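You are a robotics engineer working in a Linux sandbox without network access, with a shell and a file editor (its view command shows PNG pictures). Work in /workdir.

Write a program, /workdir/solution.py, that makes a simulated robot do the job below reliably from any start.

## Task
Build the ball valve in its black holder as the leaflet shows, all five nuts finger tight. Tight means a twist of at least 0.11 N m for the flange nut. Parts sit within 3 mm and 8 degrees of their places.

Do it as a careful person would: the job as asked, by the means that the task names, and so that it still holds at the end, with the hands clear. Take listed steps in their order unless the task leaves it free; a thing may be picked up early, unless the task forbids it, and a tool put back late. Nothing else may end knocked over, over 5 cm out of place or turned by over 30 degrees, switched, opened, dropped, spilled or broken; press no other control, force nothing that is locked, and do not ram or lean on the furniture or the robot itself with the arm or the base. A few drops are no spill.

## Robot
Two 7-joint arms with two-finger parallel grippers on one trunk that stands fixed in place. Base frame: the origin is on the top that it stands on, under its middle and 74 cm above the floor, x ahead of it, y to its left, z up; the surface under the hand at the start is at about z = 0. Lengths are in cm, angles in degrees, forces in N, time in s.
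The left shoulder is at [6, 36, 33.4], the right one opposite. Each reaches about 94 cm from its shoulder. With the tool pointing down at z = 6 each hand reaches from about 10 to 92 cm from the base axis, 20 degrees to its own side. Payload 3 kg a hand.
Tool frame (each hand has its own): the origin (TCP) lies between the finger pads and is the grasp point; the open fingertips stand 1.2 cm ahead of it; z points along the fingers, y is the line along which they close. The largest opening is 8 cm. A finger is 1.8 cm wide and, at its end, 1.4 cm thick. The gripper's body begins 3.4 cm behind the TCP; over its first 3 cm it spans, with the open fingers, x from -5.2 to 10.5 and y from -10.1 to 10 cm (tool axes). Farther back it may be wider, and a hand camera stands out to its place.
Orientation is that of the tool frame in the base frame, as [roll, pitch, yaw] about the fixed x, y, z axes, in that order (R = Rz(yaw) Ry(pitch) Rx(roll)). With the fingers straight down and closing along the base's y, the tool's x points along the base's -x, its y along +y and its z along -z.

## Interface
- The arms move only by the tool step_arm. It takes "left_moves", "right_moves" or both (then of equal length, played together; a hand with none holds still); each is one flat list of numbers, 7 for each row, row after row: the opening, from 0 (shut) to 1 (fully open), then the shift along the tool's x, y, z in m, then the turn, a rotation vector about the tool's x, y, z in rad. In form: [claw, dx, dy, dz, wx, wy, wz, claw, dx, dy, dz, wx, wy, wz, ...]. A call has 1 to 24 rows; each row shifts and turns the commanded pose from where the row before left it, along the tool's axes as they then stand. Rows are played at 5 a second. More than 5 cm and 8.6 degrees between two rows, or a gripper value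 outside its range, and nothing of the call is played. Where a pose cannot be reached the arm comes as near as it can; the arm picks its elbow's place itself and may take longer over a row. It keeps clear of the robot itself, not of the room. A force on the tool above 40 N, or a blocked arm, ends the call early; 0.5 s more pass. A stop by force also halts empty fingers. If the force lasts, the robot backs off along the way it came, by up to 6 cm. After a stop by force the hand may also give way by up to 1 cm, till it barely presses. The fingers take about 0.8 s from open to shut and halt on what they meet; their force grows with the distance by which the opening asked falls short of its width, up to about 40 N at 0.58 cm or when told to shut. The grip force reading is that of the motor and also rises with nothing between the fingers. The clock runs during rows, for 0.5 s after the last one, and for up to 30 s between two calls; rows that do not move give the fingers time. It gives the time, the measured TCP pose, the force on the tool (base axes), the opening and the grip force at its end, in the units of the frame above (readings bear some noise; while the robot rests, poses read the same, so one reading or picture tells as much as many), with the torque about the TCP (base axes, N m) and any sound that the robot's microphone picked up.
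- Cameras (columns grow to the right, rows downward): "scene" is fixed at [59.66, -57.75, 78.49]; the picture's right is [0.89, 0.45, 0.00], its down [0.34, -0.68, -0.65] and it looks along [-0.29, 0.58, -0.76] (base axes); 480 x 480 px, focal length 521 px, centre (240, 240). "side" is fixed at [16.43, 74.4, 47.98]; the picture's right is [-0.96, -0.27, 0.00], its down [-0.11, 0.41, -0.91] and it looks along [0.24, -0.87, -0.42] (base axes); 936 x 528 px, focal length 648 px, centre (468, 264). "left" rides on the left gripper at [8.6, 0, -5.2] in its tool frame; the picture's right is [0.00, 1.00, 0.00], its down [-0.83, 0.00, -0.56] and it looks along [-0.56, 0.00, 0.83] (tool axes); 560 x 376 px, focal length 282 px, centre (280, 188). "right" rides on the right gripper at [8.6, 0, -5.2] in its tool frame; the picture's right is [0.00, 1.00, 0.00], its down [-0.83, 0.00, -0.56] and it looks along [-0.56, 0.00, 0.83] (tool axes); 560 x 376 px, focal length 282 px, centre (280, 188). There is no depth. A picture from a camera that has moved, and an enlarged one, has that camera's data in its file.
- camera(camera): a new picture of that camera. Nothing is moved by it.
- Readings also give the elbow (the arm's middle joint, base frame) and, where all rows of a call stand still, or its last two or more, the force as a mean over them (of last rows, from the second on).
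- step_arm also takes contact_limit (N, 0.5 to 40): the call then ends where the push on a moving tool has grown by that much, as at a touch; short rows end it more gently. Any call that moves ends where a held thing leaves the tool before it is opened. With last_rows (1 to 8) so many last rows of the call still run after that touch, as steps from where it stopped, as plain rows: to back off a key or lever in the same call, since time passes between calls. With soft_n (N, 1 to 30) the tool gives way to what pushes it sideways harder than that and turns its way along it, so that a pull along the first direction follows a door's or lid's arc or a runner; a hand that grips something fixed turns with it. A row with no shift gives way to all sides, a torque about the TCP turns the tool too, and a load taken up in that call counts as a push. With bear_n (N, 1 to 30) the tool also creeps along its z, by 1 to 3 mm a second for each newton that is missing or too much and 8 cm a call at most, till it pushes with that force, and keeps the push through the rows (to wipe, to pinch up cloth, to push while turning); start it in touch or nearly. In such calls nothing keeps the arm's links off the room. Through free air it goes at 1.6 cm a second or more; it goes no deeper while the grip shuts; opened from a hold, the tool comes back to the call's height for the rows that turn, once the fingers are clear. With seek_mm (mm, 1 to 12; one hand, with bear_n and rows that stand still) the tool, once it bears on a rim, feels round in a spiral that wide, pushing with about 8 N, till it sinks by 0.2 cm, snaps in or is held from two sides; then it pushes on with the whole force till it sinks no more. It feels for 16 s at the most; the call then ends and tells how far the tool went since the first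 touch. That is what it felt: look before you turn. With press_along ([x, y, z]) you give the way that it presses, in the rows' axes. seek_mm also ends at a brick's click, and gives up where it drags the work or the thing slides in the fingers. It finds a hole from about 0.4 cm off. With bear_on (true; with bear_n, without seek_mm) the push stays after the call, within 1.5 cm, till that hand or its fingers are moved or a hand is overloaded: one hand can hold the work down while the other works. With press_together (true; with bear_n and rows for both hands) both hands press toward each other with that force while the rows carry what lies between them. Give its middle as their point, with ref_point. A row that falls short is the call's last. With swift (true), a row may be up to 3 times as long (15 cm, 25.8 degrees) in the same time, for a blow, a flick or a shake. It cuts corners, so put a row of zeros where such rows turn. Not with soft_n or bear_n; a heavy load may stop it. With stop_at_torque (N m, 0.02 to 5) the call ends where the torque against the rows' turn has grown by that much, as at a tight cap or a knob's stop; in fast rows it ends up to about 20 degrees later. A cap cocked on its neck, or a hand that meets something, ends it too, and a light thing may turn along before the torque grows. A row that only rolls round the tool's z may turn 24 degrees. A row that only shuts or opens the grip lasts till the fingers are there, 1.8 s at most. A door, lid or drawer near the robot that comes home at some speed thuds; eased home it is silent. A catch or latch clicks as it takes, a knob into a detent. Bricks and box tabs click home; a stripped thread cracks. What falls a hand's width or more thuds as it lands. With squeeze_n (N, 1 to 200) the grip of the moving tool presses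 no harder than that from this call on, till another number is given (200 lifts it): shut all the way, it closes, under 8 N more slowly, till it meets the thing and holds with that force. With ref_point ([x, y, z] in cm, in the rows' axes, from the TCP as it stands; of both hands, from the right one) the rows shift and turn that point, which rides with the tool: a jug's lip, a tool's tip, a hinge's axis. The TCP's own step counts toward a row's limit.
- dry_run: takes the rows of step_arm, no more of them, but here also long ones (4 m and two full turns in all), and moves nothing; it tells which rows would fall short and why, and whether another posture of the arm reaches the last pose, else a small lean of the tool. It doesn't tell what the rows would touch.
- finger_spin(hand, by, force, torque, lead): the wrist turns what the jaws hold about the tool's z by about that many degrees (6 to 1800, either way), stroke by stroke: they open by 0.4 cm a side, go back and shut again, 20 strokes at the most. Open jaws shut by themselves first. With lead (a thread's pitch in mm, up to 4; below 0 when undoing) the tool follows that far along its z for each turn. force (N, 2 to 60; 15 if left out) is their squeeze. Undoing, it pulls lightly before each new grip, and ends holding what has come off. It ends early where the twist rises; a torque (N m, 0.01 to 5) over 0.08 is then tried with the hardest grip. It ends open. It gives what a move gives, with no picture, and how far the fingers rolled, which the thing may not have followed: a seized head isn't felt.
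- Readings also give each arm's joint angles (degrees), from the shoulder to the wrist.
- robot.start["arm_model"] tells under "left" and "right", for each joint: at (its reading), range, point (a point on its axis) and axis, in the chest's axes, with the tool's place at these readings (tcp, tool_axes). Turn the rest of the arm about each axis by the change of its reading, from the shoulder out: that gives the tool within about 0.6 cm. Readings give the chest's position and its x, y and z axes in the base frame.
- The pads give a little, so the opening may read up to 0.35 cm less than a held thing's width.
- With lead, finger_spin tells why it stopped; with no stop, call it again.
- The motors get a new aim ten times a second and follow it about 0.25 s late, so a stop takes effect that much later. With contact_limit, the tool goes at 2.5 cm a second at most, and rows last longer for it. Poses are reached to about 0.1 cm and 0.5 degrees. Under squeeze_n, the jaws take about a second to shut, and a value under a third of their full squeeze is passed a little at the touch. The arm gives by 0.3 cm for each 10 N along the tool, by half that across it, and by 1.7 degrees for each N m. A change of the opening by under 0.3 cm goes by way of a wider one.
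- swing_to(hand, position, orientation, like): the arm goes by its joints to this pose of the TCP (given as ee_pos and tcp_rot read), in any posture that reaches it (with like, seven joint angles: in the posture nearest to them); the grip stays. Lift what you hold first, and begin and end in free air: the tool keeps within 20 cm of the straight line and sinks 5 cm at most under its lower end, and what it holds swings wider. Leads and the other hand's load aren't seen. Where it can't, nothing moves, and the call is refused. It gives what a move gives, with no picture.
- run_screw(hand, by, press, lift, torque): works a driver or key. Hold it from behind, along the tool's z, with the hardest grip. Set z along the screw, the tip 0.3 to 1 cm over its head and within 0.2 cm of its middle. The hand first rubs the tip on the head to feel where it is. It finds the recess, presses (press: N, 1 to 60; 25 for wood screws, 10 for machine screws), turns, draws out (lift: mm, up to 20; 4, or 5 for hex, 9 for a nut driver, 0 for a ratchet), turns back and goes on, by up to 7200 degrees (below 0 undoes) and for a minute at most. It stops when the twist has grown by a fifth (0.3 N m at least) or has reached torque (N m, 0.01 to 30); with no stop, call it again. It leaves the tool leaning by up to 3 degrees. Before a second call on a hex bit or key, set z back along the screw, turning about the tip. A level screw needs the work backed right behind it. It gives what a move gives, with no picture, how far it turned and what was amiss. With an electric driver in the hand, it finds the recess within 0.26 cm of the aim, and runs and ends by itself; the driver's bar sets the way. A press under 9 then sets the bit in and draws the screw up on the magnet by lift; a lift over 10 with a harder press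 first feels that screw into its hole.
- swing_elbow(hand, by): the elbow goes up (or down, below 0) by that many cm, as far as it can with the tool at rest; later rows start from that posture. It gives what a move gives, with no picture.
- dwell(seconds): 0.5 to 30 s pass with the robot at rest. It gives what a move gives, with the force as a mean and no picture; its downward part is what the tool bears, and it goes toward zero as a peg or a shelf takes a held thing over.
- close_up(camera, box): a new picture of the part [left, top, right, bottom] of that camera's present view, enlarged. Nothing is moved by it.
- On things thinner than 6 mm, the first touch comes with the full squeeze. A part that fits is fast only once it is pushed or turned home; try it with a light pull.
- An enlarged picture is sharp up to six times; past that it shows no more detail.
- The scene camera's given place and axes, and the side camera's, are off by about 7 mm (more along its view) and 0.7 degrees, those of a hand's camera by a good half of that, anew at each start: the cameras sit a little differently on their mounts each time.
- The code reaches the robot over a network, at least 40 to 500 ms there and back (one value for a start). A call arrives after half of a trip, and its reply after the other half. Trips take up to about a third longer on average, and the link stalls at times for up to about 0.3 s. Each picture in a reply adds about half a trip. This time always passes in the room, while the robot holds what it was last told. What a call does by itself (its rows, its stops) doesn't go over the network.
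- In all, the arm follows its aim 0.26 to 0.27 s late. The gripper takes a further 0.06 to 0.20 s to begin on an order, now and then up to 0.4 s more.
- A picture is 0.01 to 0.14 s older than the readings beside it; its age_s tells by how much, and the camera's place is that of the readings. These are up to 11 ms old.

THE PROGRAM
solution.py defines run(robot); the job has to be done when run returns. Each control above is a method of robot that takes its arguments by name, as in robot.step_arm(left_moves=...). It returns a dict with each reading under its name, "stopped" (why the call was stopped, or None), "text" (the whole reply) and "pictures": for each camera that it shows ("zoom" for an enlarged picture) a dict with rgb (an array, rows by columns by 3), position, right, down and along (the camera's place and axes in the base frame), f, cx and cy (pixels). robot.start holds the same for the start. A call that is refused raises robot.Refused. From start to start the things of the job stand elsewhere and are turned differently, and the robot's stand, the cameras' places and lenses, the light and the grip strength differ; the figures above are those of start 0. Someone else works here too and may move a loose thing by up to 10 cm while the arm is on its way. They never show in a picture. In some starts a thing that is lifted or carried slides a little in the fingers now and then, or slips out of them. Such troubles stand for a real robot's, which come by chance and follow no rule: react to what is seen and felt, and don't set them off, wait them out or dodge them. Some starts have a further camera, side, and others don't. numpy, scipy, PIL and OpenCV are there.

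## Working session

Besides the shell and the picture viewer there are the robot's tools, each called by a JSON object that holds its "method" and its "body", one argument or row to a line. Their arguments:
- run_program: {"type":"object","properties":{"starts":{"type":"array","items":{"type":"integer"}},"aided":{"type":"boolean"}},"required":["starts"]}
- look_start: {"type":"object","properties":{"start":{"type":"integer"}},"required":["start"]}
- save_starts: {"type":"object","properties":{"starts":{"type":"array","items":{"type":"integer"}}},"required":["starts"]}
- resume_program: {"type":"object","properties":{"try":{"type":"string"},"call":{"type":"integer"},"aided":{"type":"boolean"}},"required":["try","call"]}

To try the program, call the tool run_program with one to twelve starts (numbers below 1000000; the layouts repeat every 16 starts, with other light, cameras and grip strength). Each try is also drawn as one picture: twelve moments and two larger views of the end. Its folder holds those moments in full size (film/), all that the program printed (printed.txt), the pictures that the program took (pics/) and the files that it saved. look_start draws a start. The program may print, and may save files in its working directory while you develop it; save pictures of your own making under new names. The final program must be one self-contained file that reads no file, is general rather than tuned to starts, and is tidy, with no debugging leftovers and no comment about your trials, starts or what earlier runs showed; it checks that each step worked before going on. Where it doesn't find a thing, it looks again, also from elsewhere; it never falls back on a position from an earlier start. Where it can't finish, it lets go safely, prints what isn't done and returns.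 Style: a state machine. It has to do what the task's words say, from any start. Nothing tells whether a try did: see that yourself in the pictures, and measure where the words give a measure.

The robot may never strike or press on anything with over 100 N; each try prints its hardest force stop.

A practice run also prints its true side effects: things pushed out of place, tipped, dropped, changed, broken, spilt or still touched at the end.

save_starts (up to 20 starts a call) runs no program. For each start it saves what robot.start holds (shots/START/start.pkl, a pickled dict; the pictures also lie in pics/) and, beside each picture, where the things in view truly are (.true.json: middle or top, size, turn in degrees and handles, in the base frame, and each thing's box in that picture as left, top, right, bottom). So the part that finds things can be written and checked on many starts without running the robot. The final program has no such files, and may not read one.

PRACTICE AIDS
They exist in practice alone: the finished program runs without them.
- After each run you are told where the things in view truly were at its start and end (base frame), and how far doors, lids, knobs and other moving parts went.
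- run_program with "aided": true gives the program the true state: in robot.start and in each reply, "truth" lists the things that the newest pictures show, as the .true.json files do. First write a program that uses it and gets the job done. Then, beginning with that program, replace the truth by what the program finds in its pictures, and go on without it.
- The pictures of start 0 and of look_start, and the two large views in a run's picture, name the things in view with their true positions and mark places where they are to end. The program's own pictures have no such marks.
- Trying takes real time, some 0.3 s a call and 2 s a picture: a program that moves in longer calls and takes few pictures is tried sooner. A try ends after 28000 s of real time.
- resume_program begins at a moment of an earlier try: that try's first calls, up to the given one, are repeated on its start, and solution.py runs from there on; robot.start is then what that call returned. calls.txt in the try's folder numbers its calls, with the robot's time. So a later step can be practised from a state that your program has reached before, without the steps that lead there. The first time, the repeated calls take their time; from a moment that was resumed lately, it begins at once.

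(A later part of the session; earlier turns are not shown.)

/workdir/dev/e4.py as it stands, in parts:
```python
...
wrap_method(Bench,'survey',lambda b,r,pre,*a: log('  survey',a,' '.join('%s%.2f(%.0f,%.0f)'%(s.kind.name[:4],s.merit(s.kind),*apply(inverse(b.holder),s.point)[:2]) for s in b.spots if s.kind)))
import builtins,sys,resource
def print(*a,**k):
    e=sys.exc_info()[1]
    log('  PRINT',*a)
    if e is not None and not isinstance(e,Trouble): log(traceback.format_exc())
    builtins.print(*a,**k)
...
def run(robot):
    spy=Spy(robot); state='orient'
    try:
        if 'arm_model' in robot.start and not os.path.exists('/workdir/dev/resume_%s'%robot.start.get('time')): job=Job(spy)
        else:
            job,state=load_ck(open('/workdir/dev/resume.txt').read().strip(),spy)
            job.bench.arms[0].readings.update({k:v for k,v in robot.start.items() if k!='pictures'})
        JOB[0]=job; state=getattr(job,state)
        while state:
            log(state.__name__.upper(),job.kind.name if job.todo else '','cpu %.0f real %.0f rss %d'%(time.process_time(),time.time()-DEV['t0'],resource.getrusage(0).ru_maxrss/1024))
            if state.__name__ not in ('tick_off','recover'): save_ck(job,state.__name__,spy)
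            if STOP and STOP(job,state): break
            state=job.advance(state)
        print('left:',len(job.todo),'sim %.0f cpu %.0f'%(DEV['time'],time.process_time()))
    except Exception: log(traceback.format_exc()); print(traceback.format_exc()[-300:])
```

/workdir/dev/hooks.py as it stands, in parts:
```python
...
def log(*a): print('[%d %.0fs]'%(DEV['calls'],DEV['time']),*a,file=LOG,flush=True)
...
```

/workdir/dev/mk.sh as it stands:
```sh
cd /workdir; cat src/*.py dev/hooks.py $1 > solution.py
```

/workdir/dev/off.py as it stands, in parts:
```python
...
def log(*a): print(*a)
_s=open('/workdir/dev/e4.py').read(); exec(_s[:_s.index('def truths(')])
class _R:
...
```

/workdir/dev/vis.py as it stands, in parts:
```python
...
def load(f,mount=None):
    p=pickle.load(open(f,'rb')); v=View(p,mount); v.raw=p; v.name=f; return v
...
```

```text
truly, at the start (base frame, cm): valve seat middle [24.5, 22.5, 2.7], turned -90.0 degrees; valve seat middle [24.5, 29.0, 2.7], turned -90.0 degrees; valve ball middle [10.6, 22.7, 5.8], turned 83.0 degrees; thrust washer middle [32.0, 22.5, 1.8], turned -90.0 degrees; bonnet gasket middle [37.6, 35.7, 1.5], turned -88.0 degrees; valve bonnet middle [10.7, 9.8, 1.6], turned 27.0 degrees; packing ring middle [46.0, -26.5, 0.4], turned 80.0 degrees; gland bush middle [41.3, -36.1, 0.6], turned 121.0 degrees; valve lever middle [40.0, -18.4, 1.9], turned -89.0 degrees; steel washer middle [31.9, 26.7, 0.9], turned -95.0 degrees; flange nut middle [21.2, -19.8, 1.4], turned -167.0 degrees; flange nut middle [42.3, 1.6, 0.6], turned 3.0 degrees; flange nut middle [21.7, 7.5, 0.6], turned -117.0 degrees; flange nut middle [50.1, -25.2, 0.6], turned 134.0 degrees; flange nut middle [21.7, 1.5, 0.6], turned 100.0 degrees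; leaflet middle [57.6, 3.2, 13.3], turned -95.0 degrees
truly, at the end (base frame, cm): valve seat middle [24.5, 22.5, 2.7], turned -90.0 degrees; valve seat middle [24.5, 29.0, 2.7], turned -90.0 degrees; valve ball middle [10.6, 22.7, 5.8], turned 83.0 degrees; thrust washer middle [32.0, 22.5, 1.8], turned -90.0 degrees; bonnet gasket middle [37.6, 35.7, 1.5], turned -88.0 degrees; valve bonnet middle [10.7, 9.8, 1.6], turned 27.0 degrees; packing ring middle [46.0, -26.5, 0.4], turned 80.0 degrees; gland bush middle [41.3, -36.1, 0.6], turned 121.0 degrees; valve lever middle [40.0, -18.4, 1.9], turned -89.0 degrees; steel washer middle [31.9, 26.7, 0.9], turned -95.0 degrees; flange nut middle [21.2, -19.8, 1.4], turned -167.0 degrees; flange nut middle [42.3, 1.6, 0.6], turned 3.0 degrees; flange nut middle [21.7, 7.5, 0.6], turned -117.0 degrees; flange nut middle [50.1, -25.2, 0.6], turned 134.0 degrees; flange nut middle [21.7, 1.5, 0.6], turned 100.0 degrees; leaflet middle [57.6, 3.2, 13.3], turned -95.0 degrees
 print
    log('  PRINT',*a)
    ~~~^^^^^^^^^^^^^^
  File "solution.py", line 2396, in log
    def log(*a): print('[%d %.0fs]'%(DEV['calls'],DEV['time']),*a,file=LOG,flush=True)
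                 ~~~~~^^^^^^^^^^^^^^^^^^^^^^^^^^^^^^^^^^^^^^^^^^^^^^^^^^^^^^^^^^^^^^^^
  File "solution.py", line 2497, in print
    log('  PRINT',*a)
    ~~~^^^^^^^^^^^^^^
  File "solution.py", line 2396, in log
    def log(*a): print('[%d %.0fs]'%(DEV['calls'],DEV['time']),*a,file=LOG,flush=True)
                 ~~~~~^^^^^^^^^^^^^^^^^^^^^^^^^^^^^^^^^^^^^^^^^^^^^^^^^^^^^^^^^^^^^^^^
  File "solution.py", line 2497, in print
    log('  PRINT',*a)
    ~~~^^^^^^^^^^^^^^
  File "solution.py", line 2396, in log
    def log(*a): print('[%d %.0fs]'%(DEV['calls'],DEV['time']),*a,file=LOG,flush=True)
                 ~~~~~^^^^^^^^^^^^^^^^^^^^^^^^^^^^^^^^^^^^^^^^^^^^^^^^^^^^^^^^^^^^^^^^
  File "solution.py", line 2497, in print
    log('  PRINT',*a)
    ~~~^^^^^^^^^^^^^^
  File "solution.py", line 2396, in log
    def log(*a): print('[%d %.0fs]'%(DEV['calls'],DEV['time']),*a,file=LOG,flush=True)
                 ~~~~~^^^^^^^^^^^^^^^^^^^^^^^^^^^^^^^^^^^^^^^^^^^^^^^^^^^^^^^^^^^^^^^^
  File "solution.py", line 2497, in print
    log('  PRINT',*a)
    ~~~^^^^^^^^^^^^^^
  File "solution.py", line 2396, in log
    def log(*a): print('[%d %.0fs]'%(DEV['calls'],DEV['time']),*a,file=LOG,flush=True)
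                 ~~~~~^^^^^^^^^^^^^^^^^^^^^^^^^^^^^^^^^^^^^^^^^^^^^^^^^^^^^^^^^^^^^^^^
  File "solution.py", line 2497, in print
    log('  PRINT',*a)
    ~~~^^^^^^^^^^^^^^
  File "solution.py", line 2396, in log
    def log(*a): print('[%d %.0fs]'%(DEV['calls'],DEV['time']),*a,file=LOG,flush=True)
                 ~~~~~^^^^^^^^^^^^^^^^^^^^^^^^^^^^^^^^^^^^^^^^^^^^^^^^^^^^^^^^^^^^^^^^
  File "solution.py", line 2497, in print
    log('  PRINT',*a)
    ~~~^^^^^^^^^^^^^^
  File "solution.py", line 2396, in log
    def log(*a): print('[%d %.0fs]'%(DEV['calls'],DEV['time']),*a,file=LOG,flush=True)
                 ~~~~~^^^^^^^^^^^^^^^^^^^^^^^^^^^^^^^^^^^^^^^^^^^^^^^^^^^^^^^^^^^^^^^^
  File "solution.py", line 2497, in print
    log('  PRINT',*a)
    ~~~^^^^^^^^^^^^^^
  File "solution.py", line 2396, in log
    def log(*a): print('[%d %.0fs]'%(DEV['calls'],DEV['time']),*a,file=LOG,flush=True)
                 ~~~~~^^^^^^^^^^^^^^^^^^^^^^^^^^^^^^^^^^^^^^^^^^^^^^^^^^^^^^^^^^^^^^^^
  File "solution.py", line 2497, in print
    log('  PRINT',*a)
    ~~~^^^^^^^^^^^^^^
RecursionError: maximum recursion depth exceeded

start 8: the program crashed; ended at 0 s after 0 calls; force stops 0; side effects: none; picture: runs/018_start8/film.png
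truly, at the start (base frame, cm): valve seat middle [29.5, 17.5, 2.7], turned -90.0 degrees; valve seat middle [29.5, 24.0, 2.7], turned -90.0 degrees; valve ball middle [15.3, 13.8, 5.8], turned -77.0 degrees; thrust washer middle [37.0, 17.5, 1.8], turned -90.0 degrees; bonnet gasket middle [40.1, 27.4, 1.8], turned -53.0 degrees; valve bonnet middle [7.6, -17.6, 1.6], turned -115.0 degrees; packing ring middle [53.7, -15.7, 0.4], turned -102.0 degrees; gland bush middle [40.5, -21.6, 1.4], turned 151.0 degrees; valve lever middle [34.3, -26.0, 1.3], turned -103.0 degrees; steel washer middle [42.0, 18.6, 0.9], turned -117.0 degrees; flange nut middle [44.3, 11.4, 0.6], turned 142.0 degrees; flange nut middle [32.7, -37.4, 1.4], turned -126.0 degrees; flange nut middle [16.6, -1.5, 0.6], turned -107.0 degrees; flange nut middle [28.7, -25.4, 1.4], turned -132.0 degrees; flange nut middle [34.3, -15.9, 1.4], turned 102.0 degrees; leaflet middle [60.2, 12.3, 13.3], turned -96.0 degrees
truly, at the end (base frame, cm): valve seat middle [29.5, 17.5, 2.7], turned -90.0 degrees; valve seat middle [29.5, 24.0, 2.7], turned -90.0 degrees; valve ball middle [15.3, 13.8, 5.8], turned -77.0 degrees; thrust washer middle [37.0, 17.5, 1.8], turned -90.0 degrees; bonnet gasket middle [40.1, 27.4, 1.8], turned -53.0 degrees; valve bonnet middle [7.6, -17.6, 1.6], turned -115.0 degrees; packing ring middle [53.7, -15.7, 0.4], turned -102.0 degrees; gland bush middle [40.5, -21.6, 1.4], turned 151.0 degrees; valve lever middle [34.3, -26.0, 1.3], turned -103.0 degrees; steel washer middle [42.0, 18.6, 0.9], turned -117.0 degrees; flange nut middle [44.3, 11.4, 0.6], turned 142.0 degrees; flange nut middle [32.7, -37.4, 1.4], turned -126.0 degrees; flange nut middle [16.6, -1.5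, 0.6], turned -107.0 degrees; flange nut middle [28.7, -25.4, 1.4], turned -132.0 degrees; flange nut middle [34.3, -15.9, 1.4], turned 102.0 degrees; leaflet middle [60.2, 12.3, 13.3], turned -96.0 degrees
 print
    log('  PRINT',*a)
    ~~~^^^^^^^^^^^^^^
  File "solution.py", line 2396, in log
    def log(*a): print('[%d %.0fs]'%(DEV['calls'],DEV['time']),*a,file=LOG,flush=True)
                 ~~~~~^^^^^^^^^^^^^^^^^^^^^^^^^^^^^^^^^^^^^^^^^^^^^^^^^^^^^^^^^^^^^^^^
  File "solution.py", line 2497, in print
    log('  PRINT',*a)
    ~~~^^^^^^^^^^^^^^
  File "solution.py", line 2396, in log
    def log(*a): print('[%d %.0fs]'%(DEV['calls'],DEV['time']),*a,file=LOG,flush=True)
                 ~~~~~^^^^^^^^^^^^^^^^^^^^^^^^^^^^^^^^^^^^^^^^^^^^^^^^^^^^^^^^^^^^^^^^
  File "solution.py", line 2497, in print
    log('  PRINT',*a)
    ~~~^^^^^^^^^^^^^^
  File "solution.py", line 2396, in log
    def log(*a): print('[%d %.0fs]'%(DEV['calls'],DEV['time']),*a,file=LOG,flush=True)
                 ~~~~~^^^^^^^^^^^^^^^^^^^^^^^^^^^^^^^^^^^^^^^^^^^^^^^^^^^^^^^^^^^^^^^^
  File "solution.py", line 2497, in print
    log('  PRINT',*a)
    ~~~^^^^^^^^^^^^^^
  File "solution.py", line 2396, in log
    def log(*a): print('[%d %.0fs]'%(DEV['calls'],DEV['time']),*a,file=LOG,flush=True)
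                 ~~~~~^^^^^^^^^^^^^^^^^^^^^^^^^^^^^^^^^^^^^^^^^^^^^^^^^^^^^^^^^^^^^^^^
  File "solution.py", line 2497, in print
    log('  PRINT',*a)
    ~~~^^^^^^^^^^^^^^
  File "solution.py", line 2396, in log
    def log(*a): print('[%d %.0fs]'%(DEV['calls'],DEV['time']),*a,file=LOG,flush=True)
                 ~~~~~^^^^^^^^^^^^^^^^^^^^^^^^^^^^^^^^^^^^^^^^^^^^^^^^^^^^^^^^^^^^^^^^
  File "solution.py", line 2497, in print
    log('  PRINT',*a)
    ~~~^^^^^^^^^^^^^^
  File "solution.py", line 2396, in log
    def log(*a): print('[%d %.0fs]'%(DEV['calls'],DEV['time']),*a,file=LOG,flush=True)
                 ~~~~~^^^^^^^^^^^^^^^^^^^^^^^^^^^^^^^^^^^^^^^^^^^^^^^^^^^^^^^^^^^^^^^^
  File "solution.py", line 2497, in print
    log('  PRINT',*a)
    ~~~^^^^^^^^^^^^^^
  File "solution.py", line 2396, in log
    def log(*a): print('[%d %.0fs]'%(DEV['calls'],DEV['time']),*a,file=LOG,flush=True)
                 ~~~~~^^^^^^^^^^^^^^^^^^^^^^^^^^^^^^^^^^^^^^^^^^^^^^^^^^^^^^^^^^^^^^^^
  File "solution.py", line 2497, in print
    log('  PRINT',*a)
    ~~~^^^^^^^^^^^^^^
  File "solution.py", line 2396, in log
    def log(*a): print('[%d %.0fs]'%(DEV['calls'],DEV['time']),*a,file=LOG,flush=True)
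                 ~~~~~^^^^^^^^^^^^^^^^^^^^^^^^^^^^^^^^^^^^^^^^^^^^^^^^^^^^^^^^^^^^^^^^
  File "solution.py", line 2497, in print
    log('  PRINT',*a)
    ~~~^^^^^^^^^^^^^^
RecursionError: maximum recursion depth exceeded

start 10: the program crashed; ended at 0 s after 0 calls; force stops 0; side effects: none; picture: runs/018_start10/film.png
truly, at the start (base frame, cm): valve seat middle [24.5, 12.5, 2.7], turned -90.0 degrees; valve seat middle [24.5, 19.0, 2.7], turned -90.0 degrees; valve ball middle [5.0, 20.6, 5.8], turned 126.0 degrees; thrust washer middle [32.0, 12.5, 1.8], turned -90.0 degrees; bonnet gasket middle [34.7, 26.3, 1.5], turned -112.0 degrees; valve bonnet middle [12.4, -2.5, 1.6], turned 159.0 degrees; packing ring middle [14.9, -12.1, 0.4], turned 9.0 degrees; gland bush middle [44.0, -37.7, 0.6], turned -93.0 degrees; valve lever middle [30.2, -32.9, 1.3], turned -99.0 degrees; steel washer middle [38.9, 16.0, 0.9], turned -85.0 degrees; flange nut middle [42.8, 2.4, 0.6], turned -39.0 degrees; flange nut middle [14.9, -17.1, 0.6], turned 113.0 degrees; flange nut middle [28.9, -47.1, 0.6], turned 35.0 degrees; flange nut middle [49.7, -33.1, 0.6], turned -63.0 degrees; flange nut middle [19.1, -10.9, 0.6], turned -132.0 degrees; leaflet middle [59.6, -9.0, 13.3], turned -90.0 degrees
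truly, at the end (base frame, cm): valve seat middle [24.5, 12.5, 2.7], turned -90.0 degrees; valve seat middle [24.5, 19.0, 2.7], turned -90.0 degrees; valve ball middle [5.0, 20.6, 5.8], turned 126.0 degrees; thrust washer middle [32.0, 12.5, 1.8], turned -90.0 degrees; bonnet gasket middle [34.7, 26.3, 1.5], turned -112.0 degrees; valve bonnet middle [12.4, -2.5, 1.6], turned 159.0 degrees; packing ring middle [14.9, -12.1, 0.4], turned 9.0 degrees; gland bush middle [44.0, -37.7, 0.6], turned -93.0 degrees; valve lever middle [30.2, -32.9, 1.3], turned -99.0 degrees; steel washer middle [38.9, 16.0, 0.9], turned -85.0 degrees; flange nut middle [42.8, 2.4, 0.6], turned -39.0 degrees; flange nut middle [14.9, -17.1, 0.6], turned 113.0 degrees; flange nut middle [28.9, -47.1, 0.6], turned 35.0 degrees; flange nut middle [49.7, -33.1, 0.6], turned -63.0 degrees; flange nut middle [19.1, -10.9, 0.6], turned -132.0 degrees; leaflet middle [59.6, -9.0, 13.3], turned -90.0 degrees
 print
    log('  PRINT',*a)
    ~~~^^^^^^^^^^^^^^
  File "solution.py", line 2396, in log
    def log(*a): print('[%d %.0fs]'%(DEV['calls'],DEV['time']),*a,file=LOG,flush=True)
                 ~~~~~^^^^^^^^^^^^^^^^^^^^^^^^^^^^^^^^^^^^^^^^^^^^^^^^^^^^^^^^^^^^^^^^
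  File "solution.py", line 2497, in print
    log('  PRINT',*a)
    ~~~^^^^^^^^^^^^^^
  File "solution.py", line 2396, in log
    def log(*a): print('[%d %.0fs]'%(DEV['calls'],DEV['time']),*a,file=LOG,flush=True)
                 ~~~~~^^^^^^^^^^^^^^^^^^^^^^^^^^^^^^^^^^^^^^^^^^^^^^^^^^^^^^^^^^^^^^^^
  File "solution.py", line 2497, in print
    log('  PRINT',*a)
    ~~~^^^^^^^^^^^^^^
  File "solution.py", line 2396, in log
    def log(*a): print('[%d %.0fs]'%(DEV['calls'],DEV['time']),*a,file=LOG,flush=True)
                 ~~~~~^^^^^^^^^^^^^^^^^^^^^^^^^^^^^^^^^^^^^^^^^^^^^^^^^^^^^^^^^^^^^^^^
  File "solution.py", line 2497, in print
    log('  PRINT',*a)
    ~~~^^^^^^^^^^^^^^
  File "solution.py", line 2396, in log
    def log(*a): print('[%d %.0fs]'%(DEV['calls'],DEV['time']),*a,file=LOG,flush=True)
                 ~~~~~^^^^^^^^^^^^^^^^^^^^^^^^^^^^^^^^^^^^^^^^^^^^^^^^^^^^^^^^^^^^^^^^
  File "solution.py", line 2497, in print
    log('  PRINT',*a)
    ~~~^^^^^^^^^^^^^^
  File "solution.py", line 2396, in log
    def log(*a): print('[%d %.0fs]'%(DEV['calls'],DEV['time']),*a,file=LOG,flush=True)
                 ~~~~~^^^^^^^^^^^^^^^^^^^^^^^^^^^^^^^^^^^^^^^^^^^^^^^^^^^^^^^^^^^^^^^^
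  File "solution.py", line 2497, in print
    log('  PRINT',*a)
    ~~~^^^^^^^^^^^^^^
  File "solution.py", line 2396, in log
    def log(*a): print('[%d %.0fs]'%(DEV['calls'],DEV['time']),*a,file=LOG,flush=True)
                 ~~~~~^^^^^^^^^^^^^^^^^^^^^^^^^^^^^^^^^^^^^^^^^^^^^^^^^^^^^^^^^^^^^^^^
  File "solution.py", line 2497, in print
    log('  PRINT',*a)
    ~~~^^^^^^^^^^^^^^
  File "solution.py", line 2396, in log
    def log(*a): print('[%d %.0fs]'%(DEV['calls'],DEV['time']),*a,file=LOG,flush=True)
                 ~~~~~^^^^^^^^^^^^^^^^^^^^^^^^^^^^^^^^^^^^^^^^^^^^^^^^^^^^^^^^^^^^^^^^
  File "solution.py", line 2497, in print
    log('  PRINT',*a)
    ~~~^^^^^^^^^^^^^^
  File "solution.py", line 2396, in log
    def log(*a): print('[%d %.0fs]'%(DEV['calls'],DEV['time']),*a,file=LOG,flush=True)
                 ~~~~~^^^^^^^^^^^^^^^^^^^^^^^^^^^^^^^^^^^^^^^^^^^^^^^^^^^^^^^^^^^^^^^^
  File "solution.py", line 2497, in print
    log('  PRINT',*a)
    ~~~^^^^^^^^^^^^^^
RecursionError: maximum recursion depth exceeded

start 11: the program crashed; ended at 0 s after 0 calls; force stops 0; side effects: none; picture: runs/018_start11/film.png
truly, at the start (base frame, cm): valve seat middle [29.5, 22.5, 2.7], turned -90.0 degrees; valve seat middle [29.5, 29.0, 2.7], turned -90.0 degrees; valve ball middle [56.6, 31.8, 1.2], turned 83.0 degrees; thrust washer middle [37.0, 22.5, 1.8], turned -90.0 degrees; bonnet gasket middle [37.8, 35.7, 1.5], turned -94.0 degrees; valve bonnet middle [25.4, -11.7, 2.4], turned -35.0 degrees; packing ring middle [24.4, -3.1, 0.4], turned -80.0 degrees; gland bush middle [41.8, -8.3, 1.4], turned 149.0 degrees; valve lever middle [43.4, -23.0, 2.1], turned -94.0 degrees; steel washer middle [41.7, 26.7, 0.9], turned -95.0 degrees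; flange nut middle [51.2, -28.5, 0.6], turned 58.0 degrees; flange nut middle [34.7, -19.5, 1.4], turned -98.0 degrees; flange nut middle [24.7, 12.0, 0.6], turned 175.0 degrees; flange nut middle [35.8, -28.2, 1.4], turned -22.0 degrees; flange nut middle [19.4, -26.6, 0.6], turned 115.0 degrees; leaflet middle [60.6, -3.2, 13.3], turned -93.0 degrees
truly, at the end (base frame, cm): valve seat middle [29.5, 22.5, 2.7], turned -90.0 degrees; valve seat middle [29.5, 29.0, 2.7], turned -90.0 degrees; valve ball middle [56.6, 31.8, 1.2], turned 83.0 degrees; thrust washer middle [37.0, 22.5, 1.8], turned -90.0 degrees; bonnet gasket middle [37.8, 35.7, 1.5], turned -94.0 degrees; valve bonnet middle [25.4, -11.7, 2.4], turned -35.0 degrees; packing ring middle [24.4, -3.1, 0.4], turned -80.0 degrees; gland bush middle [41.8, -8.3, 1.4], turned 149.0 degrees; valve lever middle [43.4, -23.0, 2.1], turned -94.0 degrees; steel washer middle [41.7, 26.7, 0.9], turned -95.0 degrees; flange nut middle [51.2, -28.5, 0.6], turned 58.0 degrees; flange nut middle [34.7, -19.5, 1.4], turned -98.0 degrees; flange nut middle [24.7, 12.0, 0.6], turned 175.0 degrees; flange nut middle [35.8, -28.2, 1.4], turned -22.0 degrees; flange nut middle [19.4, -26.6, 0.6], turned 115.0 degrees; leaflet middle [60.6, -3.2, 13.3], turned -93.0 degrees
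 print
    log('  PRINT',*a)
    ~~~^^^^^^^^^^^^^^
  File "solution.py", line 2396, in log
    def log(*a): print('[%d %.0fs]'%(DEV['calls'],DEV['time']),*a,file=LOG,flush=True)
                 ~~~~~^^^^^^^^^^^^^^^^^^^^^^^^^^^^^^^^^^^^^^^^^^^^^^^^^^^^^^^^^^^^^^^^
  File "solution.py", line 2497, in print
    log('  PRINT',*a)
    ~~~^^^^^^^^^^^^^^
  File "solution.py", line 2396, in log
    def log(*a): print('[%d %.0fs]'%(DEV['calls'],DEV['time']),*a,file=LOG,flush=True)
                 ~~~~~^^^^^^^^^^^^^^^^^^^^^^^^^^^^^^^^^^^^^^^^^^^^^^^^^^^^^^^^^^^^^^^^
  File "solution.py", line 2497, in print
    log('  PRINT',*a)
    ~~~^^^^^^^^^^^^^^
  File "solution.py", line 2396, in log
    def log(*a): print('[%d %.0fs]'%(DEV['calls'],DEV['time']),*a,file=LOG,flush=True)
                 ~~~~~^^^^^^^^^^^^^^^^^^^^^^^^^^^^^^^^^^^^^^^^^^^^^^^^^^^^^^^^^^^^^^^^
  File "solution.py", line 2497, in print
    log('  PRINT',*a)
    ~~~^^^^^^^^^^^^^^
  File "solution.py", line 2396, in log
    def log(*a): print('[%d %.0fs]'%(DEV['calls'],DEV['time']),*a,file=LOG,flush=True)
                 ~~~~~^^^^^^^^^^^^^^^^^^^^^^^^^^^^^^^^^^^^^^^^^^^^^^^^^^^^^^^^^^^^^^^^
  File "solution.py", line 2497, in print
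    log('  PRINT',*a)
    ~~~^^^^^^^^^^^^^^
  File "solution.py", line 2396, in log
    def log(*a): print('[%d %.0fs]'%(DEV['calls'],DEV['time']),*a,file=LOG,flush=True)
                 ~~~~~^^^^^^^^^^^^^^^^^^^^^^^^^^^^^^^^^^^^^^^^^^^^^^^^^^^^^^^^^^^^^^^^
  File "solution.py", line 2497, in print
    log('  PRINT',*a)
    ~~~^^^^^^^^^^^^^^
  File "solution.py", line 2396, in log
    def log(*a): print('[%d %.0fs]'%(DEV['calls'],DEV['time']),*a,file=LOG,flush=True)
                 ~~~~~^^^^^^^^^^^^^^^^^^^^^^^^^^^^^^^^^^^^^^^^^^^^^^^^^^^^^^^^^^^^^^^^
  File "solution.py", line 2497, in print
    log('  PRINT',*a)
    ~~~^^^^^^^^^^^^^^
  File "solution.py", line 2396, in log
    def log(*a): print('[%d %.0fs]'%(DEV['calls'],DEV['time']),*a,file=LOG,flush=True)
                 ~~~~~^^^^^^^^^^^^^^^^^^^^^^^^^^^^^^^^^^^^^^^^^^^^^^^^^^^^^^^^^^^^^^^^
  File "solution.py", line 2497, in print
    log('  PRINT',*a)
    ~~~^^^^^^^^^^^^^^
  File "solution.py", line 2396, in log
    def log(*a): print('[%d %.0fs]'%(DEV['calls'],DEV['time']),*a,file=LOG,flush=True)
                 ~~~~~^^^^^^^^^^^^^^^^^^^^^^^^^^^^^^^^^^^^^^^^^^^^^^^^^^^^^^^^^^^^^^^^
  File "solution.py", line 2497, in print
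    log('  PRINT',*a)
    ~~~^^^^^^^^^^^^^^
RecursionError: maximum recursion depth exceeded

start 12: the program crashed; ended at 0 s after 0 calls; force stops 0; side effects: none; picture: runs/018_start12/film.png
truly, at the start (base frame, cm): valve seat middle [29.5, 22.5, 2.7], turned -90.0 degrees; valve seat middle [29.5, 29.0, 2.7], turned -90.0 degrees; valve ball middle [39.7, 40.9, 6.6], turned -100.0 degrees; thrust washer middle [37.0, 22.5, 1.8], turned -90.0 degrees; bonnet gasket middle [40.6, 32.7, 1.8], turned -86.0 degrees; valve bonnet middle [23.5, -1.6, 1.6], turned 105.0 degrees; packing ring middle [46.5, -7.8, 1.2], turned 119.0 degrees; gland bush middle [30.2, -33.1, 1.1], turned -90.0 degrees; valve lever middle [37.3, -17.5, 1.7], turned -92.0 degrees; steel washer middle [41.2, 24.7, 0.9], turned -80.0 degrees; flange nut middle [26.1, 13.7, 0.6], turned 40.0 degrees; flange nut middle [47.8, 6.0, 0.6], turned -74.0 degrees; flange nut middle [33.7, -26.3, 1.4], turned -83.0 degrees; flange nut middle [24.8, -25.3, 1.4], turned -47.0 degrees; flange nut middle [52.2, -19.9, 0.6], turned -175.0 degrees; leaflet middle [63.9, 4.2, 13.3], turned -91.0 degrees
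truly, at the end (base frame, cm): valve seat middle [29.5, 22.5, 2.7], turned -90.0 degrees; valve seat middle [29.5, 29.0, 2.7], turned -90.0 degrees; valve ball middle [39.7, 40.9, 6.6], turned -100.0 degrees; thrust washer middle [37.0, 22.5, 1.8], turned -90.0 degrees; bonnet gasket middle [40.6, 32.7, 1.8], turned -86.0 degrees; valve bonnet middle [23.5, -1.6, 1.6], turned 105.0 degrees; packing ring middle [46.5, -7.8, 1.2], turned 119.0 degrees; gland bush middle [30.2, -33.1, 1.1], turned -90.0 degrees; valve lever middle [37.3, -17.5, 1.7], turned -92.0 degrees; steel washer middle [41.2, 24.7, 0.9], turned -80.0 degrees; flange nut middle [26.1, 13.7, 0.6], turned 40.0 degrees; flange nut middle [47.8, 6.0, 0.6], turned -74.0 degrees; flange nut middle [33.7, -26.3, 1.4], turned -83.0 degrees; flange nut middle [24.8, -25.3, 1.4], turned -47.0 degrees; flange nut middle [52.2, -19.9, 0.6], turned -175.0 degrees; leaflet middle [63.9, 4.2, 13.3], turned -91.0 degrees
 print
    log('  PRINT',*a)
    ~~~^^^^^^^^^^^^^^
  File "solution.py", line 2396, in log
    def log(*a): print('[%d %.0fs]'%(DEV['calls'],DEV['time']),*a,file=LOG,flush=True)
                 ~~~~~^^^^^^^^^^^^^^^^^^^^^^^^^^^^^^^^^^^^^^^^^^^^^^^^^^^^^^^^^^^^^^^^
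  File "solution.py", line 2497, in print
    log('  PRINT',*a)
    ~~~^^^^^^^^^^^^^^
  File "solution.py", line 2396, in log
    def log(*a): print('[%d %.0fs]'%(DEV['calls'],DEV['time']),*a,file=LOG,flush=True)
                 ~~~~~^^^^^^^^^^^^^^^^^^^^^^^^^^^^^^^^^^^^^^^^^^^^^^^^^^^^^^^^^^^^^^^^
  File "solution.py", line 2497, in print
    log('  PRINT',*a)
    ~~~^^^^^^^^^^^^^^
  File "solution.py", line 2396, in log
    def log(*a): print('[%d %.0fs]'%(DEV['calls'],DEV['time']),*a,file=LOG,flush=True)
                 ~~~~~^^^^^^^^^^^^^^^^^^^^^^^^^^^^^^^^^^^^^^^^^^^^^^^^^^^^^^^^^^^^^^^^
  File "solution.py", line 2497, in print
    log('  PRINT',*a)
    ~~~^^^^^^^^^^^^^^
  File "solution.py", line 2396, in log
    def log(*a): print('[%d %.0fs]'%(DEV['calls'],DEV['time']),*a,file=LOG,flush=True)
                 ~~~~~^^^^^^^^^^^^^^^^^^^^^^^^^^^^^^^^^^^^^^^^^^^^^^^^^^^^^^^^^^^^^^^^
  File "solution.py", line 2497, in print
    log('  PRINT',*a)
    ~~~^^^^^^^^^^^^^^
  File "solution.py", line 2396, in log
    def log(*a): print('[%d %.0fs]'%(DEV['calls'],DEV['time']),*a,file=LOG,flush=True)
                 ~~~~~^^^^^^^^^^^^^^^^^^^^^^^^^^^^^^^^^^^^^^^^^^^^^^^^^^^^^^^^^^^^^^^^
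  File "solution.py", line 2497, in print
    log('  PRINT',*a)
    ~~~^^^^^^^^^^^^^^
  File "solution.py", line 2396, in log
    def log(*a): print('[%d %.0fs]'%(DEV['calls'],DEV['time']),*a,file=LOG,flush=True)
                 ~~~~~^^^^^^^^^^^^^^^^^^^^^^^^^^^^^^^^^^^^^^^^^^^^^^^^^^^^^^^^^^^^^^^^
  File "solution.py", line 2497, in print
    log('  PRINT',*a)
    ~~~^^^^^^^^^^^^^^
  File "solution.py", line 2396, in log
    def log(*a): print('[%d %.0fs]'%(DEV['calls'],DEV['time']),*a,file=LOG,flush=True)
                 ~~~~~^^^^^^^^^^^^^^^^^^^^^^^^^^^^^^^^^^^^^^^^^^^^^^^^^^^^^^^^^^^^^^^^
  File "solution.py", line 2497, in print
    log('  PRINT',*a)
    ~~~^^^^^^^^^^^^^^
  File "solution.py", line 2396, in log
    def log(*a): print('[%d %.0fs]'%(DEV['calls'],DEV['time']),*a,file=LOG,flush=True)
                 ~~~~~^^^^^^^^^^^^^^^^^^^^^^^^^^^^^^^^^^^^^^^^^^^^^^^^^^^^^^^^^^^^^^^^
  File "solution.py", line 2497, in print
    log('  PRINT',*a)
    ~~~^^^^^^^^^^^^^^
RecursionError: maximum recursion depth exceeded

start 13: the program crashed; ended at 0 s after 0 calls; force stops 0; side effects: none; picture: runs/018_start13/film.png
truly, at the start (base frame, cm): valve seat middle [29.5, -2.5, 2.7], turned -90.0 degrees; valve seat middle [29.5, 4.0, 2.7], turned -90.0 degrees; valve ball middle [18.5, -9.8, 5.8], turned -124.0 degrees; thrust washer middle [37.0, -2.5, 1.8], turned -90.0 degrees; bonnet gasket middle [38.6, 10.1, 1.6], turned -64.0 degrees; valve bonnet middle [32.0, -39.3, 2.4], turned -70.0 degrees; packing ring middle [15.1, -56.3, 0.4], turned -28.0 degrees; gland bush middle [22.7, -27.0, 0.6], turned -44.0 degrees; valve lever middle [40.2, -47.0, 1.3], turned -92.0 degrees; steel washer middle [41.0, -1.1, 0.9], turned -87.0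 degrees; flange nut middle [29.5, -58.1, 1.0], turned -19.0 degrees; flange nut middle [16.5, -18.0, 0.6], turned 93.0 degrees; flange nut middle [41.0, -67.1, 0.6], turned -100.0 degrees; flange nut middle [48.3, -11.6, 0.6], turned 139.0 degrees; flange nut middle [26.4, -12.4, 0.6], turned -155.0 degrees; leaflet middle [63.8, -24.8, 13.3], turned -91.0 degrees
truly, at the end (base frame, cm): valve seat middle [29.5, -2.5, 2.7], turned -90.0 degrees; valve seat middle [29.5, 4.0, 2.7], turned -90.0 degrees; valve ball middle [18.5, -9.8, 5.8], turned -124.0 degrees; thrust washer middle [37.0, -2.5, 1.8], turned -90.0 degrees; bonnet gasket middle [38.6, 10.1, 1.6], turned -64.0 degrees; valve bonnet middle [32.0, -39.3, 2.4], turned -70.0 degrees; packing ring middle [15.1, -56.3, 0.4], turned -28.0 degrees; gland bush middle [22.7, -27.0, 0.6], turned -44.0 degrees; valve lever middle [40.2, -47.0, 1.3], turned -92.0 degrees; steel washer middle [41.0, -1.1, 0.9], turned -87.0 degrees; flange nut middle [29.5, -58.1, 1.0], turned -19.0 degrees; flange nut middle [16.5, -18.0, 0.6], turned 93.0 degrees; flange nut middle [41.0, -67.1, 0.6], turned -100.0 degrees; flange nut middle [48.3, -11.6, 0.6], turned 139.0 degrees; flange nut middle [26.4, -12.4, 0.6], turned -155.0 degrees; leaflet middle [63.8, -24.8, 13.3], turned -91.0 degrees
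 print
    log('  PRINT',*a)
    ~~~^^^^^^^^^^^^^^
  File "solution.py", line 2396, in log
    def log(*a): print('[%d %.0fs]'%(DEV['calls'],DEV['time']),*a,file=LOG,flush=True)
                 ~~~~~^^^^^^^^^^^^^^^^^^^^^^^^^^^^^^^^^^^^^^^^^^^^^^^^^^^^^^^^^^^^^^^^
  File "solution.py", line 2497, in print
    log('  PRINT',*a)
    ~~~^^^^^^^^^^^^^^
  File "solution.py", line 2396, in log
    def log(*a): print('[%d %.0fs]'%(DEV['calls'],DEV['time']),*a,file=LOG,flush=True)
                 ~~~~~^^^^^^^^^^^^^^^^^^^^^^^^^^^^^^^^^^^^^^^^^^^^^^^^^^^^^^^^^^^^^^^^
  File "solution.py", line 2497, in print
    log('  PRINT',*a)
    ~~~^^^^^^^^^^^^^^
  File "solution.py", line 2396, in log
    def log(*a): print('[%d %.0fs]'%(DEV['calls'],DEV['time']),*a,file=LOG,flush=True)
                 ~~~~~^^^^^^^^^^^^^^^^^^^^^^^^^^^^^^^^^^^^^^^^^^^^^^^^^^^^^^^^^^^^^^^^
  File "solution.py", line 2497, in print
    log('  PRINT',*a)
    ~~~^^^^^^^^^^^^^^
  File "solution.py", line 2396, in log
    def log(*a): print('[%d %.0fs]'%(DEV['calls'],DEV['time']),*a,file=LOG,flush=True)
                 ~~~~~^^^^^^^^^^^^^^^^^^^^^^^^^^^^^^^^^^^^^^^^^^^^^^^^^^^^^^^^^^^^^^^^
  File "solution.py", line 2497, in print
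    log('  PRINT',*a)
    ~~~^^^^^^^^^^^^^^
  File "solution.py", line 2396, in log
    def log(*a): print('[%d %.0fs]'%(DEV['calls'],DEV['time']),*a,file=LOG,flush=True)
                 ~~~~~^^^^^^^^^^^^^^^^^^^^^^^^^^^^^^^^^^^^^^^^^^^^^^^^^^^^^^^^^^^^^^^^
  File "solution.py", line 2497, in print
    log('  PRINT',*a)
    ~~~^^^^^^^^^^^^^^
  File "solution.py", line 2396, in log
    def log(*a): print('[%d %.0fs]'%(DEV['calls'],DEV['time']),*a,file=LOG,flush=True)
                 ~~~~~^^^^^^^^^^^^^^^^^^^^^^^^^^^^^^^^^^^^^^^^^^^^^^^^^^^^^^^^^^^^^^^^
  File "solution.py", line 2497, in print
    log('  PRINT',*a)
    ~~~^^^^^^^^^^^^^^
  File "solution.py", line 2396, in log
    def log(*a): print('[%d %.0fs]'%(DEV['calls'],DEV['time']),*a,file=LOG,flush=True)
                 ~~~~~^^^^^^^^^^^^^^^^^^^^^^^^^^^^^^^^^^^^^^^^^^^^^^^^^^^^^^^^^^^^^^^^
  File "solution.py", line 2497, in print
    log('  PRINT',*a)
    ~~~^^^^^^^^^^^^^^
  File "solution.py", line 2396, in log
    def log(*a): print('[%d %.0fs]'%(DEV['calls'],DEV['time']),*a,file=LOG,flush=True)
                 ~~~~~^^^^^^^^^^^^^^^^^^^^^^^^^^^^^^^^^^^^^^^^^^^^^^^^^^^^^^^^^^^^^^^^
  File "solution.py", line 2497, in print
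    log('  PRINT',*a)
    ~~~^^^^^^^^^^^^^^
RecursionError: maximum recursion depth exceeded

start 14: the program crashed; ended at 0 s after 0 calls; force stops 0; side effects: none; picture: runs/018_start14/film.png
truly, at the start (base frame, cm): valve seat middle [29.5, 27.5, 2.7], turned -90.0 degrees; valve seat middle [29.5, 34.0, 2.7], turned -90.0 degrees; valve ball middle [35.7, 45.8, 6.6], turned 92.0 degrees; thrust washer middle [37.0, 27.5, 1.8], turned -90.0 degrees; bonnet gasket middle [37.9, 37.3, 1.6], turned -91.0 degrees; valve bonnet middle [20.6, 7.5, 1.6], turned 121.0 degrees; packing ring middle [27.1, -14.9, 1.2], turned 71.0 degrees; gland bush middle [33.5, -32.9, 0.6], turned -69.0 degrees; valve lever middle [33.4, -12.9, 1.3], turned -73.0 degrees; steel washer middle [41.5, 30.0, 0.9], turned -84.0 degrees; flange nut middle [46.6, 9.7, 0.6], turned -125.0 degrees; flange nut middle [56.7, -10.0, 0.6], turned 111.0 degrees; flange nut middle [47.6, -35.7, 0.6], turned -136.0 degrees; flange nut middle [35.8, -2.4, 1.4], turned 153.0 degrees; flange nut middle [48.7, -2.0, 0.8], turned -89.0 degrees; leaflet middle [62.6, 15.3, 13.3], turned -90.0 degrees
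truly, at the end (base frame, cm): valve seat middle [29.5, 27.5, 2.7], turned -90.0 degrees; valve seat middle [29.5, 34.0, 2.7], turned -90.0 degrees; valve ball middle [35.7, 45.8, 6.6], turned 92.0 degrees; thrust washer middle [37.0, 27.5, 1.8], turned -90.0 degrees; bonnet gasket middle [37.9, 37.3, 1.6], turned -91.0 degrees; valve bonnet middle [20.6, 7.5, 1.6], turned 121.0 degrees; packing ring middle [27.1, -14.9, 1.2], turned 71.0 degrees; gland bush middle [33.5, -32.9, 0.6], turned -69.0 degrees; valve lever middle [33.4, -12.9, 1.3], turned -73.0 degrees; steel washer middle [41.5, 30.0, 0.9], turned -84.0 degrees; flange nut middle [46.6, 9.7, 0.6], turned -125.0 degrees; flange nut middle [56.7, -10.0, 0.6], turned 111.0 degrees; flange nut middle [47.6, -35.7, 0.6], turned -136.0 degrees; flange nut middle [35.8, -2.4, 1.4], turned 153.0 degrees; flange nut middle [48.7, -2.0, 0.8], turned -89.0 degrees; leaflet middle [62.6, 15.3, 13.3], turned -90.0 degrees
 print
    log('  PRINT',*a)
    ~~~^^^^^^^^^^^^^^
  File "solution.py", line 2396, in log
    def log(*a): print('[%d %.0fs]'%(DEV['calls'],DEV['time']),*a,file=LOG,flush=True)
                 ~~~~~^^^^^^^^^^^^^^^^^^^^^^^^^^^^^^^^^^^^^^^^^^^^^^^^^^^^^^^^^^^^^^^^
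  File "solution.py", line 2497, in print
    log('  PRINT',*a)
    ~~~^^^^^^^^^^^^^^
  File "solution.py", line 2396, in log
    def log(*a): print('[%d %.0fs]'%(DEV['calls'],DEV['time']),*a,file=LOG,flush=True)
                 ~~~~~^^^^^^^^^^^^^^^^^^^^^^^^^^^^^^^^^^^^^^^^^^^^^^^^^^^^^^^^^^^^^^^^
  File "solution.py", line 2497, in print
    log('  PRINT',*a)
    ~~~^^^^^^^^^^^^^^
  File "solution.py", line 2396, in log
    def log(*a): print('[%d %.0fs]'%(DEV['calls'],DEV['time']),*a,file=LOG,flush=True)
                 ~~~~~^^^^^^^^^^^^^^^^^^^^^^^^^^^^^^^^^^^^^^^^^^^^^^^^^^^^^^^^^^^^^^^^
  File "solution.py", line 2497, in print
    log('  PRINT',*a)
    ~~~^^^^^^^^^^^^^^
  File "solution.py", line 2396, in log
    def log(*a): print('[%d %.0fs]'%(DEV['calls'],DEV['time']),*a,file=LOG,flush=True)
                 ~~~~~^^^^^^^^^^^^^^^^^^^^^^^^^^^^^^^^^^^^^^^^^^^^^^^^^^^^^^^^^^^^^^^^
  File "solution.py", line 2497, in print
    log('  PRINT',*a)
    ~~~^^^^^^^^^^^^^^
  File "solution.py", line 2396, in log
    def log(*a): print('[%d %.0fs]'%(DEV['calls'],DEV['time']),*a,file=LOG,flush=True)
                 ~~~~~^^^^^^^^^^^^^^^^^^^^^^^^^^^^^^^^^^^^^^^^^^^^^^^^^^^^^^^^^^^^^^^^
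  File "solution.py", line 2497, in print
    log('  PRINT',*a)
    ~~~^^^^^^^^^^^^^^
  File "solution.py", line 2396, in log
    def log(*a): print('[%d %.0fs]'%(DEV['calls'],DEV['time']),*a,file=LOG,flush=True)
                 ~~~~~^^^^^^^^^^^^^^^^^^^^^^^^^^^^^^^^^^^^^^^^^^^^^^^^^^^^^^^^^^^^^^^^
  File "solution.py", line 2497, in print
    log('  PRINT',*a)
    ~~~^^^^^^^^^^^^^^
  File "solution.py", line 2396, in log
    def log(*a): print('[%d %.0fs]'%(DEV['calls'],DEV['time']),*a,file=LOG,flush=True)
                 ~~~~~^^^^^^^^^^^^^^^^^^^^^^^^^^^^^^^^^^^^^^^^^^^^^^^^^^^^^^^^^^^^^^^^
  File "solution.py", line 2497, in print
    log('  PRINT',*a)
    ~~~^^^^^^^^^^^^^^
  File "solution.py", line 2396, in log
    def log(*a): print('[%d %.0fs]'%(DEV['calls'],DEV['time']),*a,file=LOG,flush=True)
                 ~~~~~^^^^^^^^^^^^^^^^^^^^^^^^^^^^^^^^^^^^^^^^^^^^^^^^^^^^^^^^^^^^^^^^
  File "solution.py", line 2497, in print
    log('  PRINT',*a)
    ~~~^^^^^^^^^^^^^^
RecursionError: maximum recursion depth exceeded
```

```bash
cd /workdir; python3 - <<'E'
from dev.sub import sub
sub('dev/hooks.py',"def log(*a): print(","import builtins\ndef log(*a): builtins.print(")
sub('dev/e4.py',"    except Exception: log(traceback.format_exc()); print(traceback.format_exc()[-300:])","    except Exception: log(traceback.format_exc()); builtins.print('CRASH see log')")
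E
cat > dev/smoke.py <<'E'
import pickle,os,tempfile
src=open('/workdir/solution.py').read(); os.chdir(tempfile.mkdtemp())
G={'__name__':'solution'}
import sys,types; m=types.ModuleType('solution'); sys.modules['solution']=m; exec(compile(src,'solution.py','exec'),m.__dict__)
class R:
    class Refused(Exception): pass
    start=pickle.load(open('/workdir/shots/0/start.pkl','rb'))
    def __getattr__(s,n):
        def f(**k): raise RuntimeError('smoke '+n)
        return f
m.run(R())
if os.path.exists('log.txt'): print(open('log.txt').read()[-300:])
E
echo 'python3 dev/smoke.py | tail -${N:-4}' >> dev/mk.sh; N=12 sh dev/mk.sh dev/e4.py
```

```text
left: 15 sim 0 cpu 1
e 2404, in call
    try: r=f(**kw)
           ~^^^^^^
  File "/workdir/dev/smoke.py", line 9, in f
    def f(**k): raise RuntimeError('smoke '+n)
                ^^^^^^^^^^^^^^^^^^^^^^^^^^^^^^
RuntimeError: smoke swing_to

[4 0s] RECOVER seat cpu 1 real 0 rss 103
[4 0s]   PRINT left: 15 sim 0 cpu 1
```

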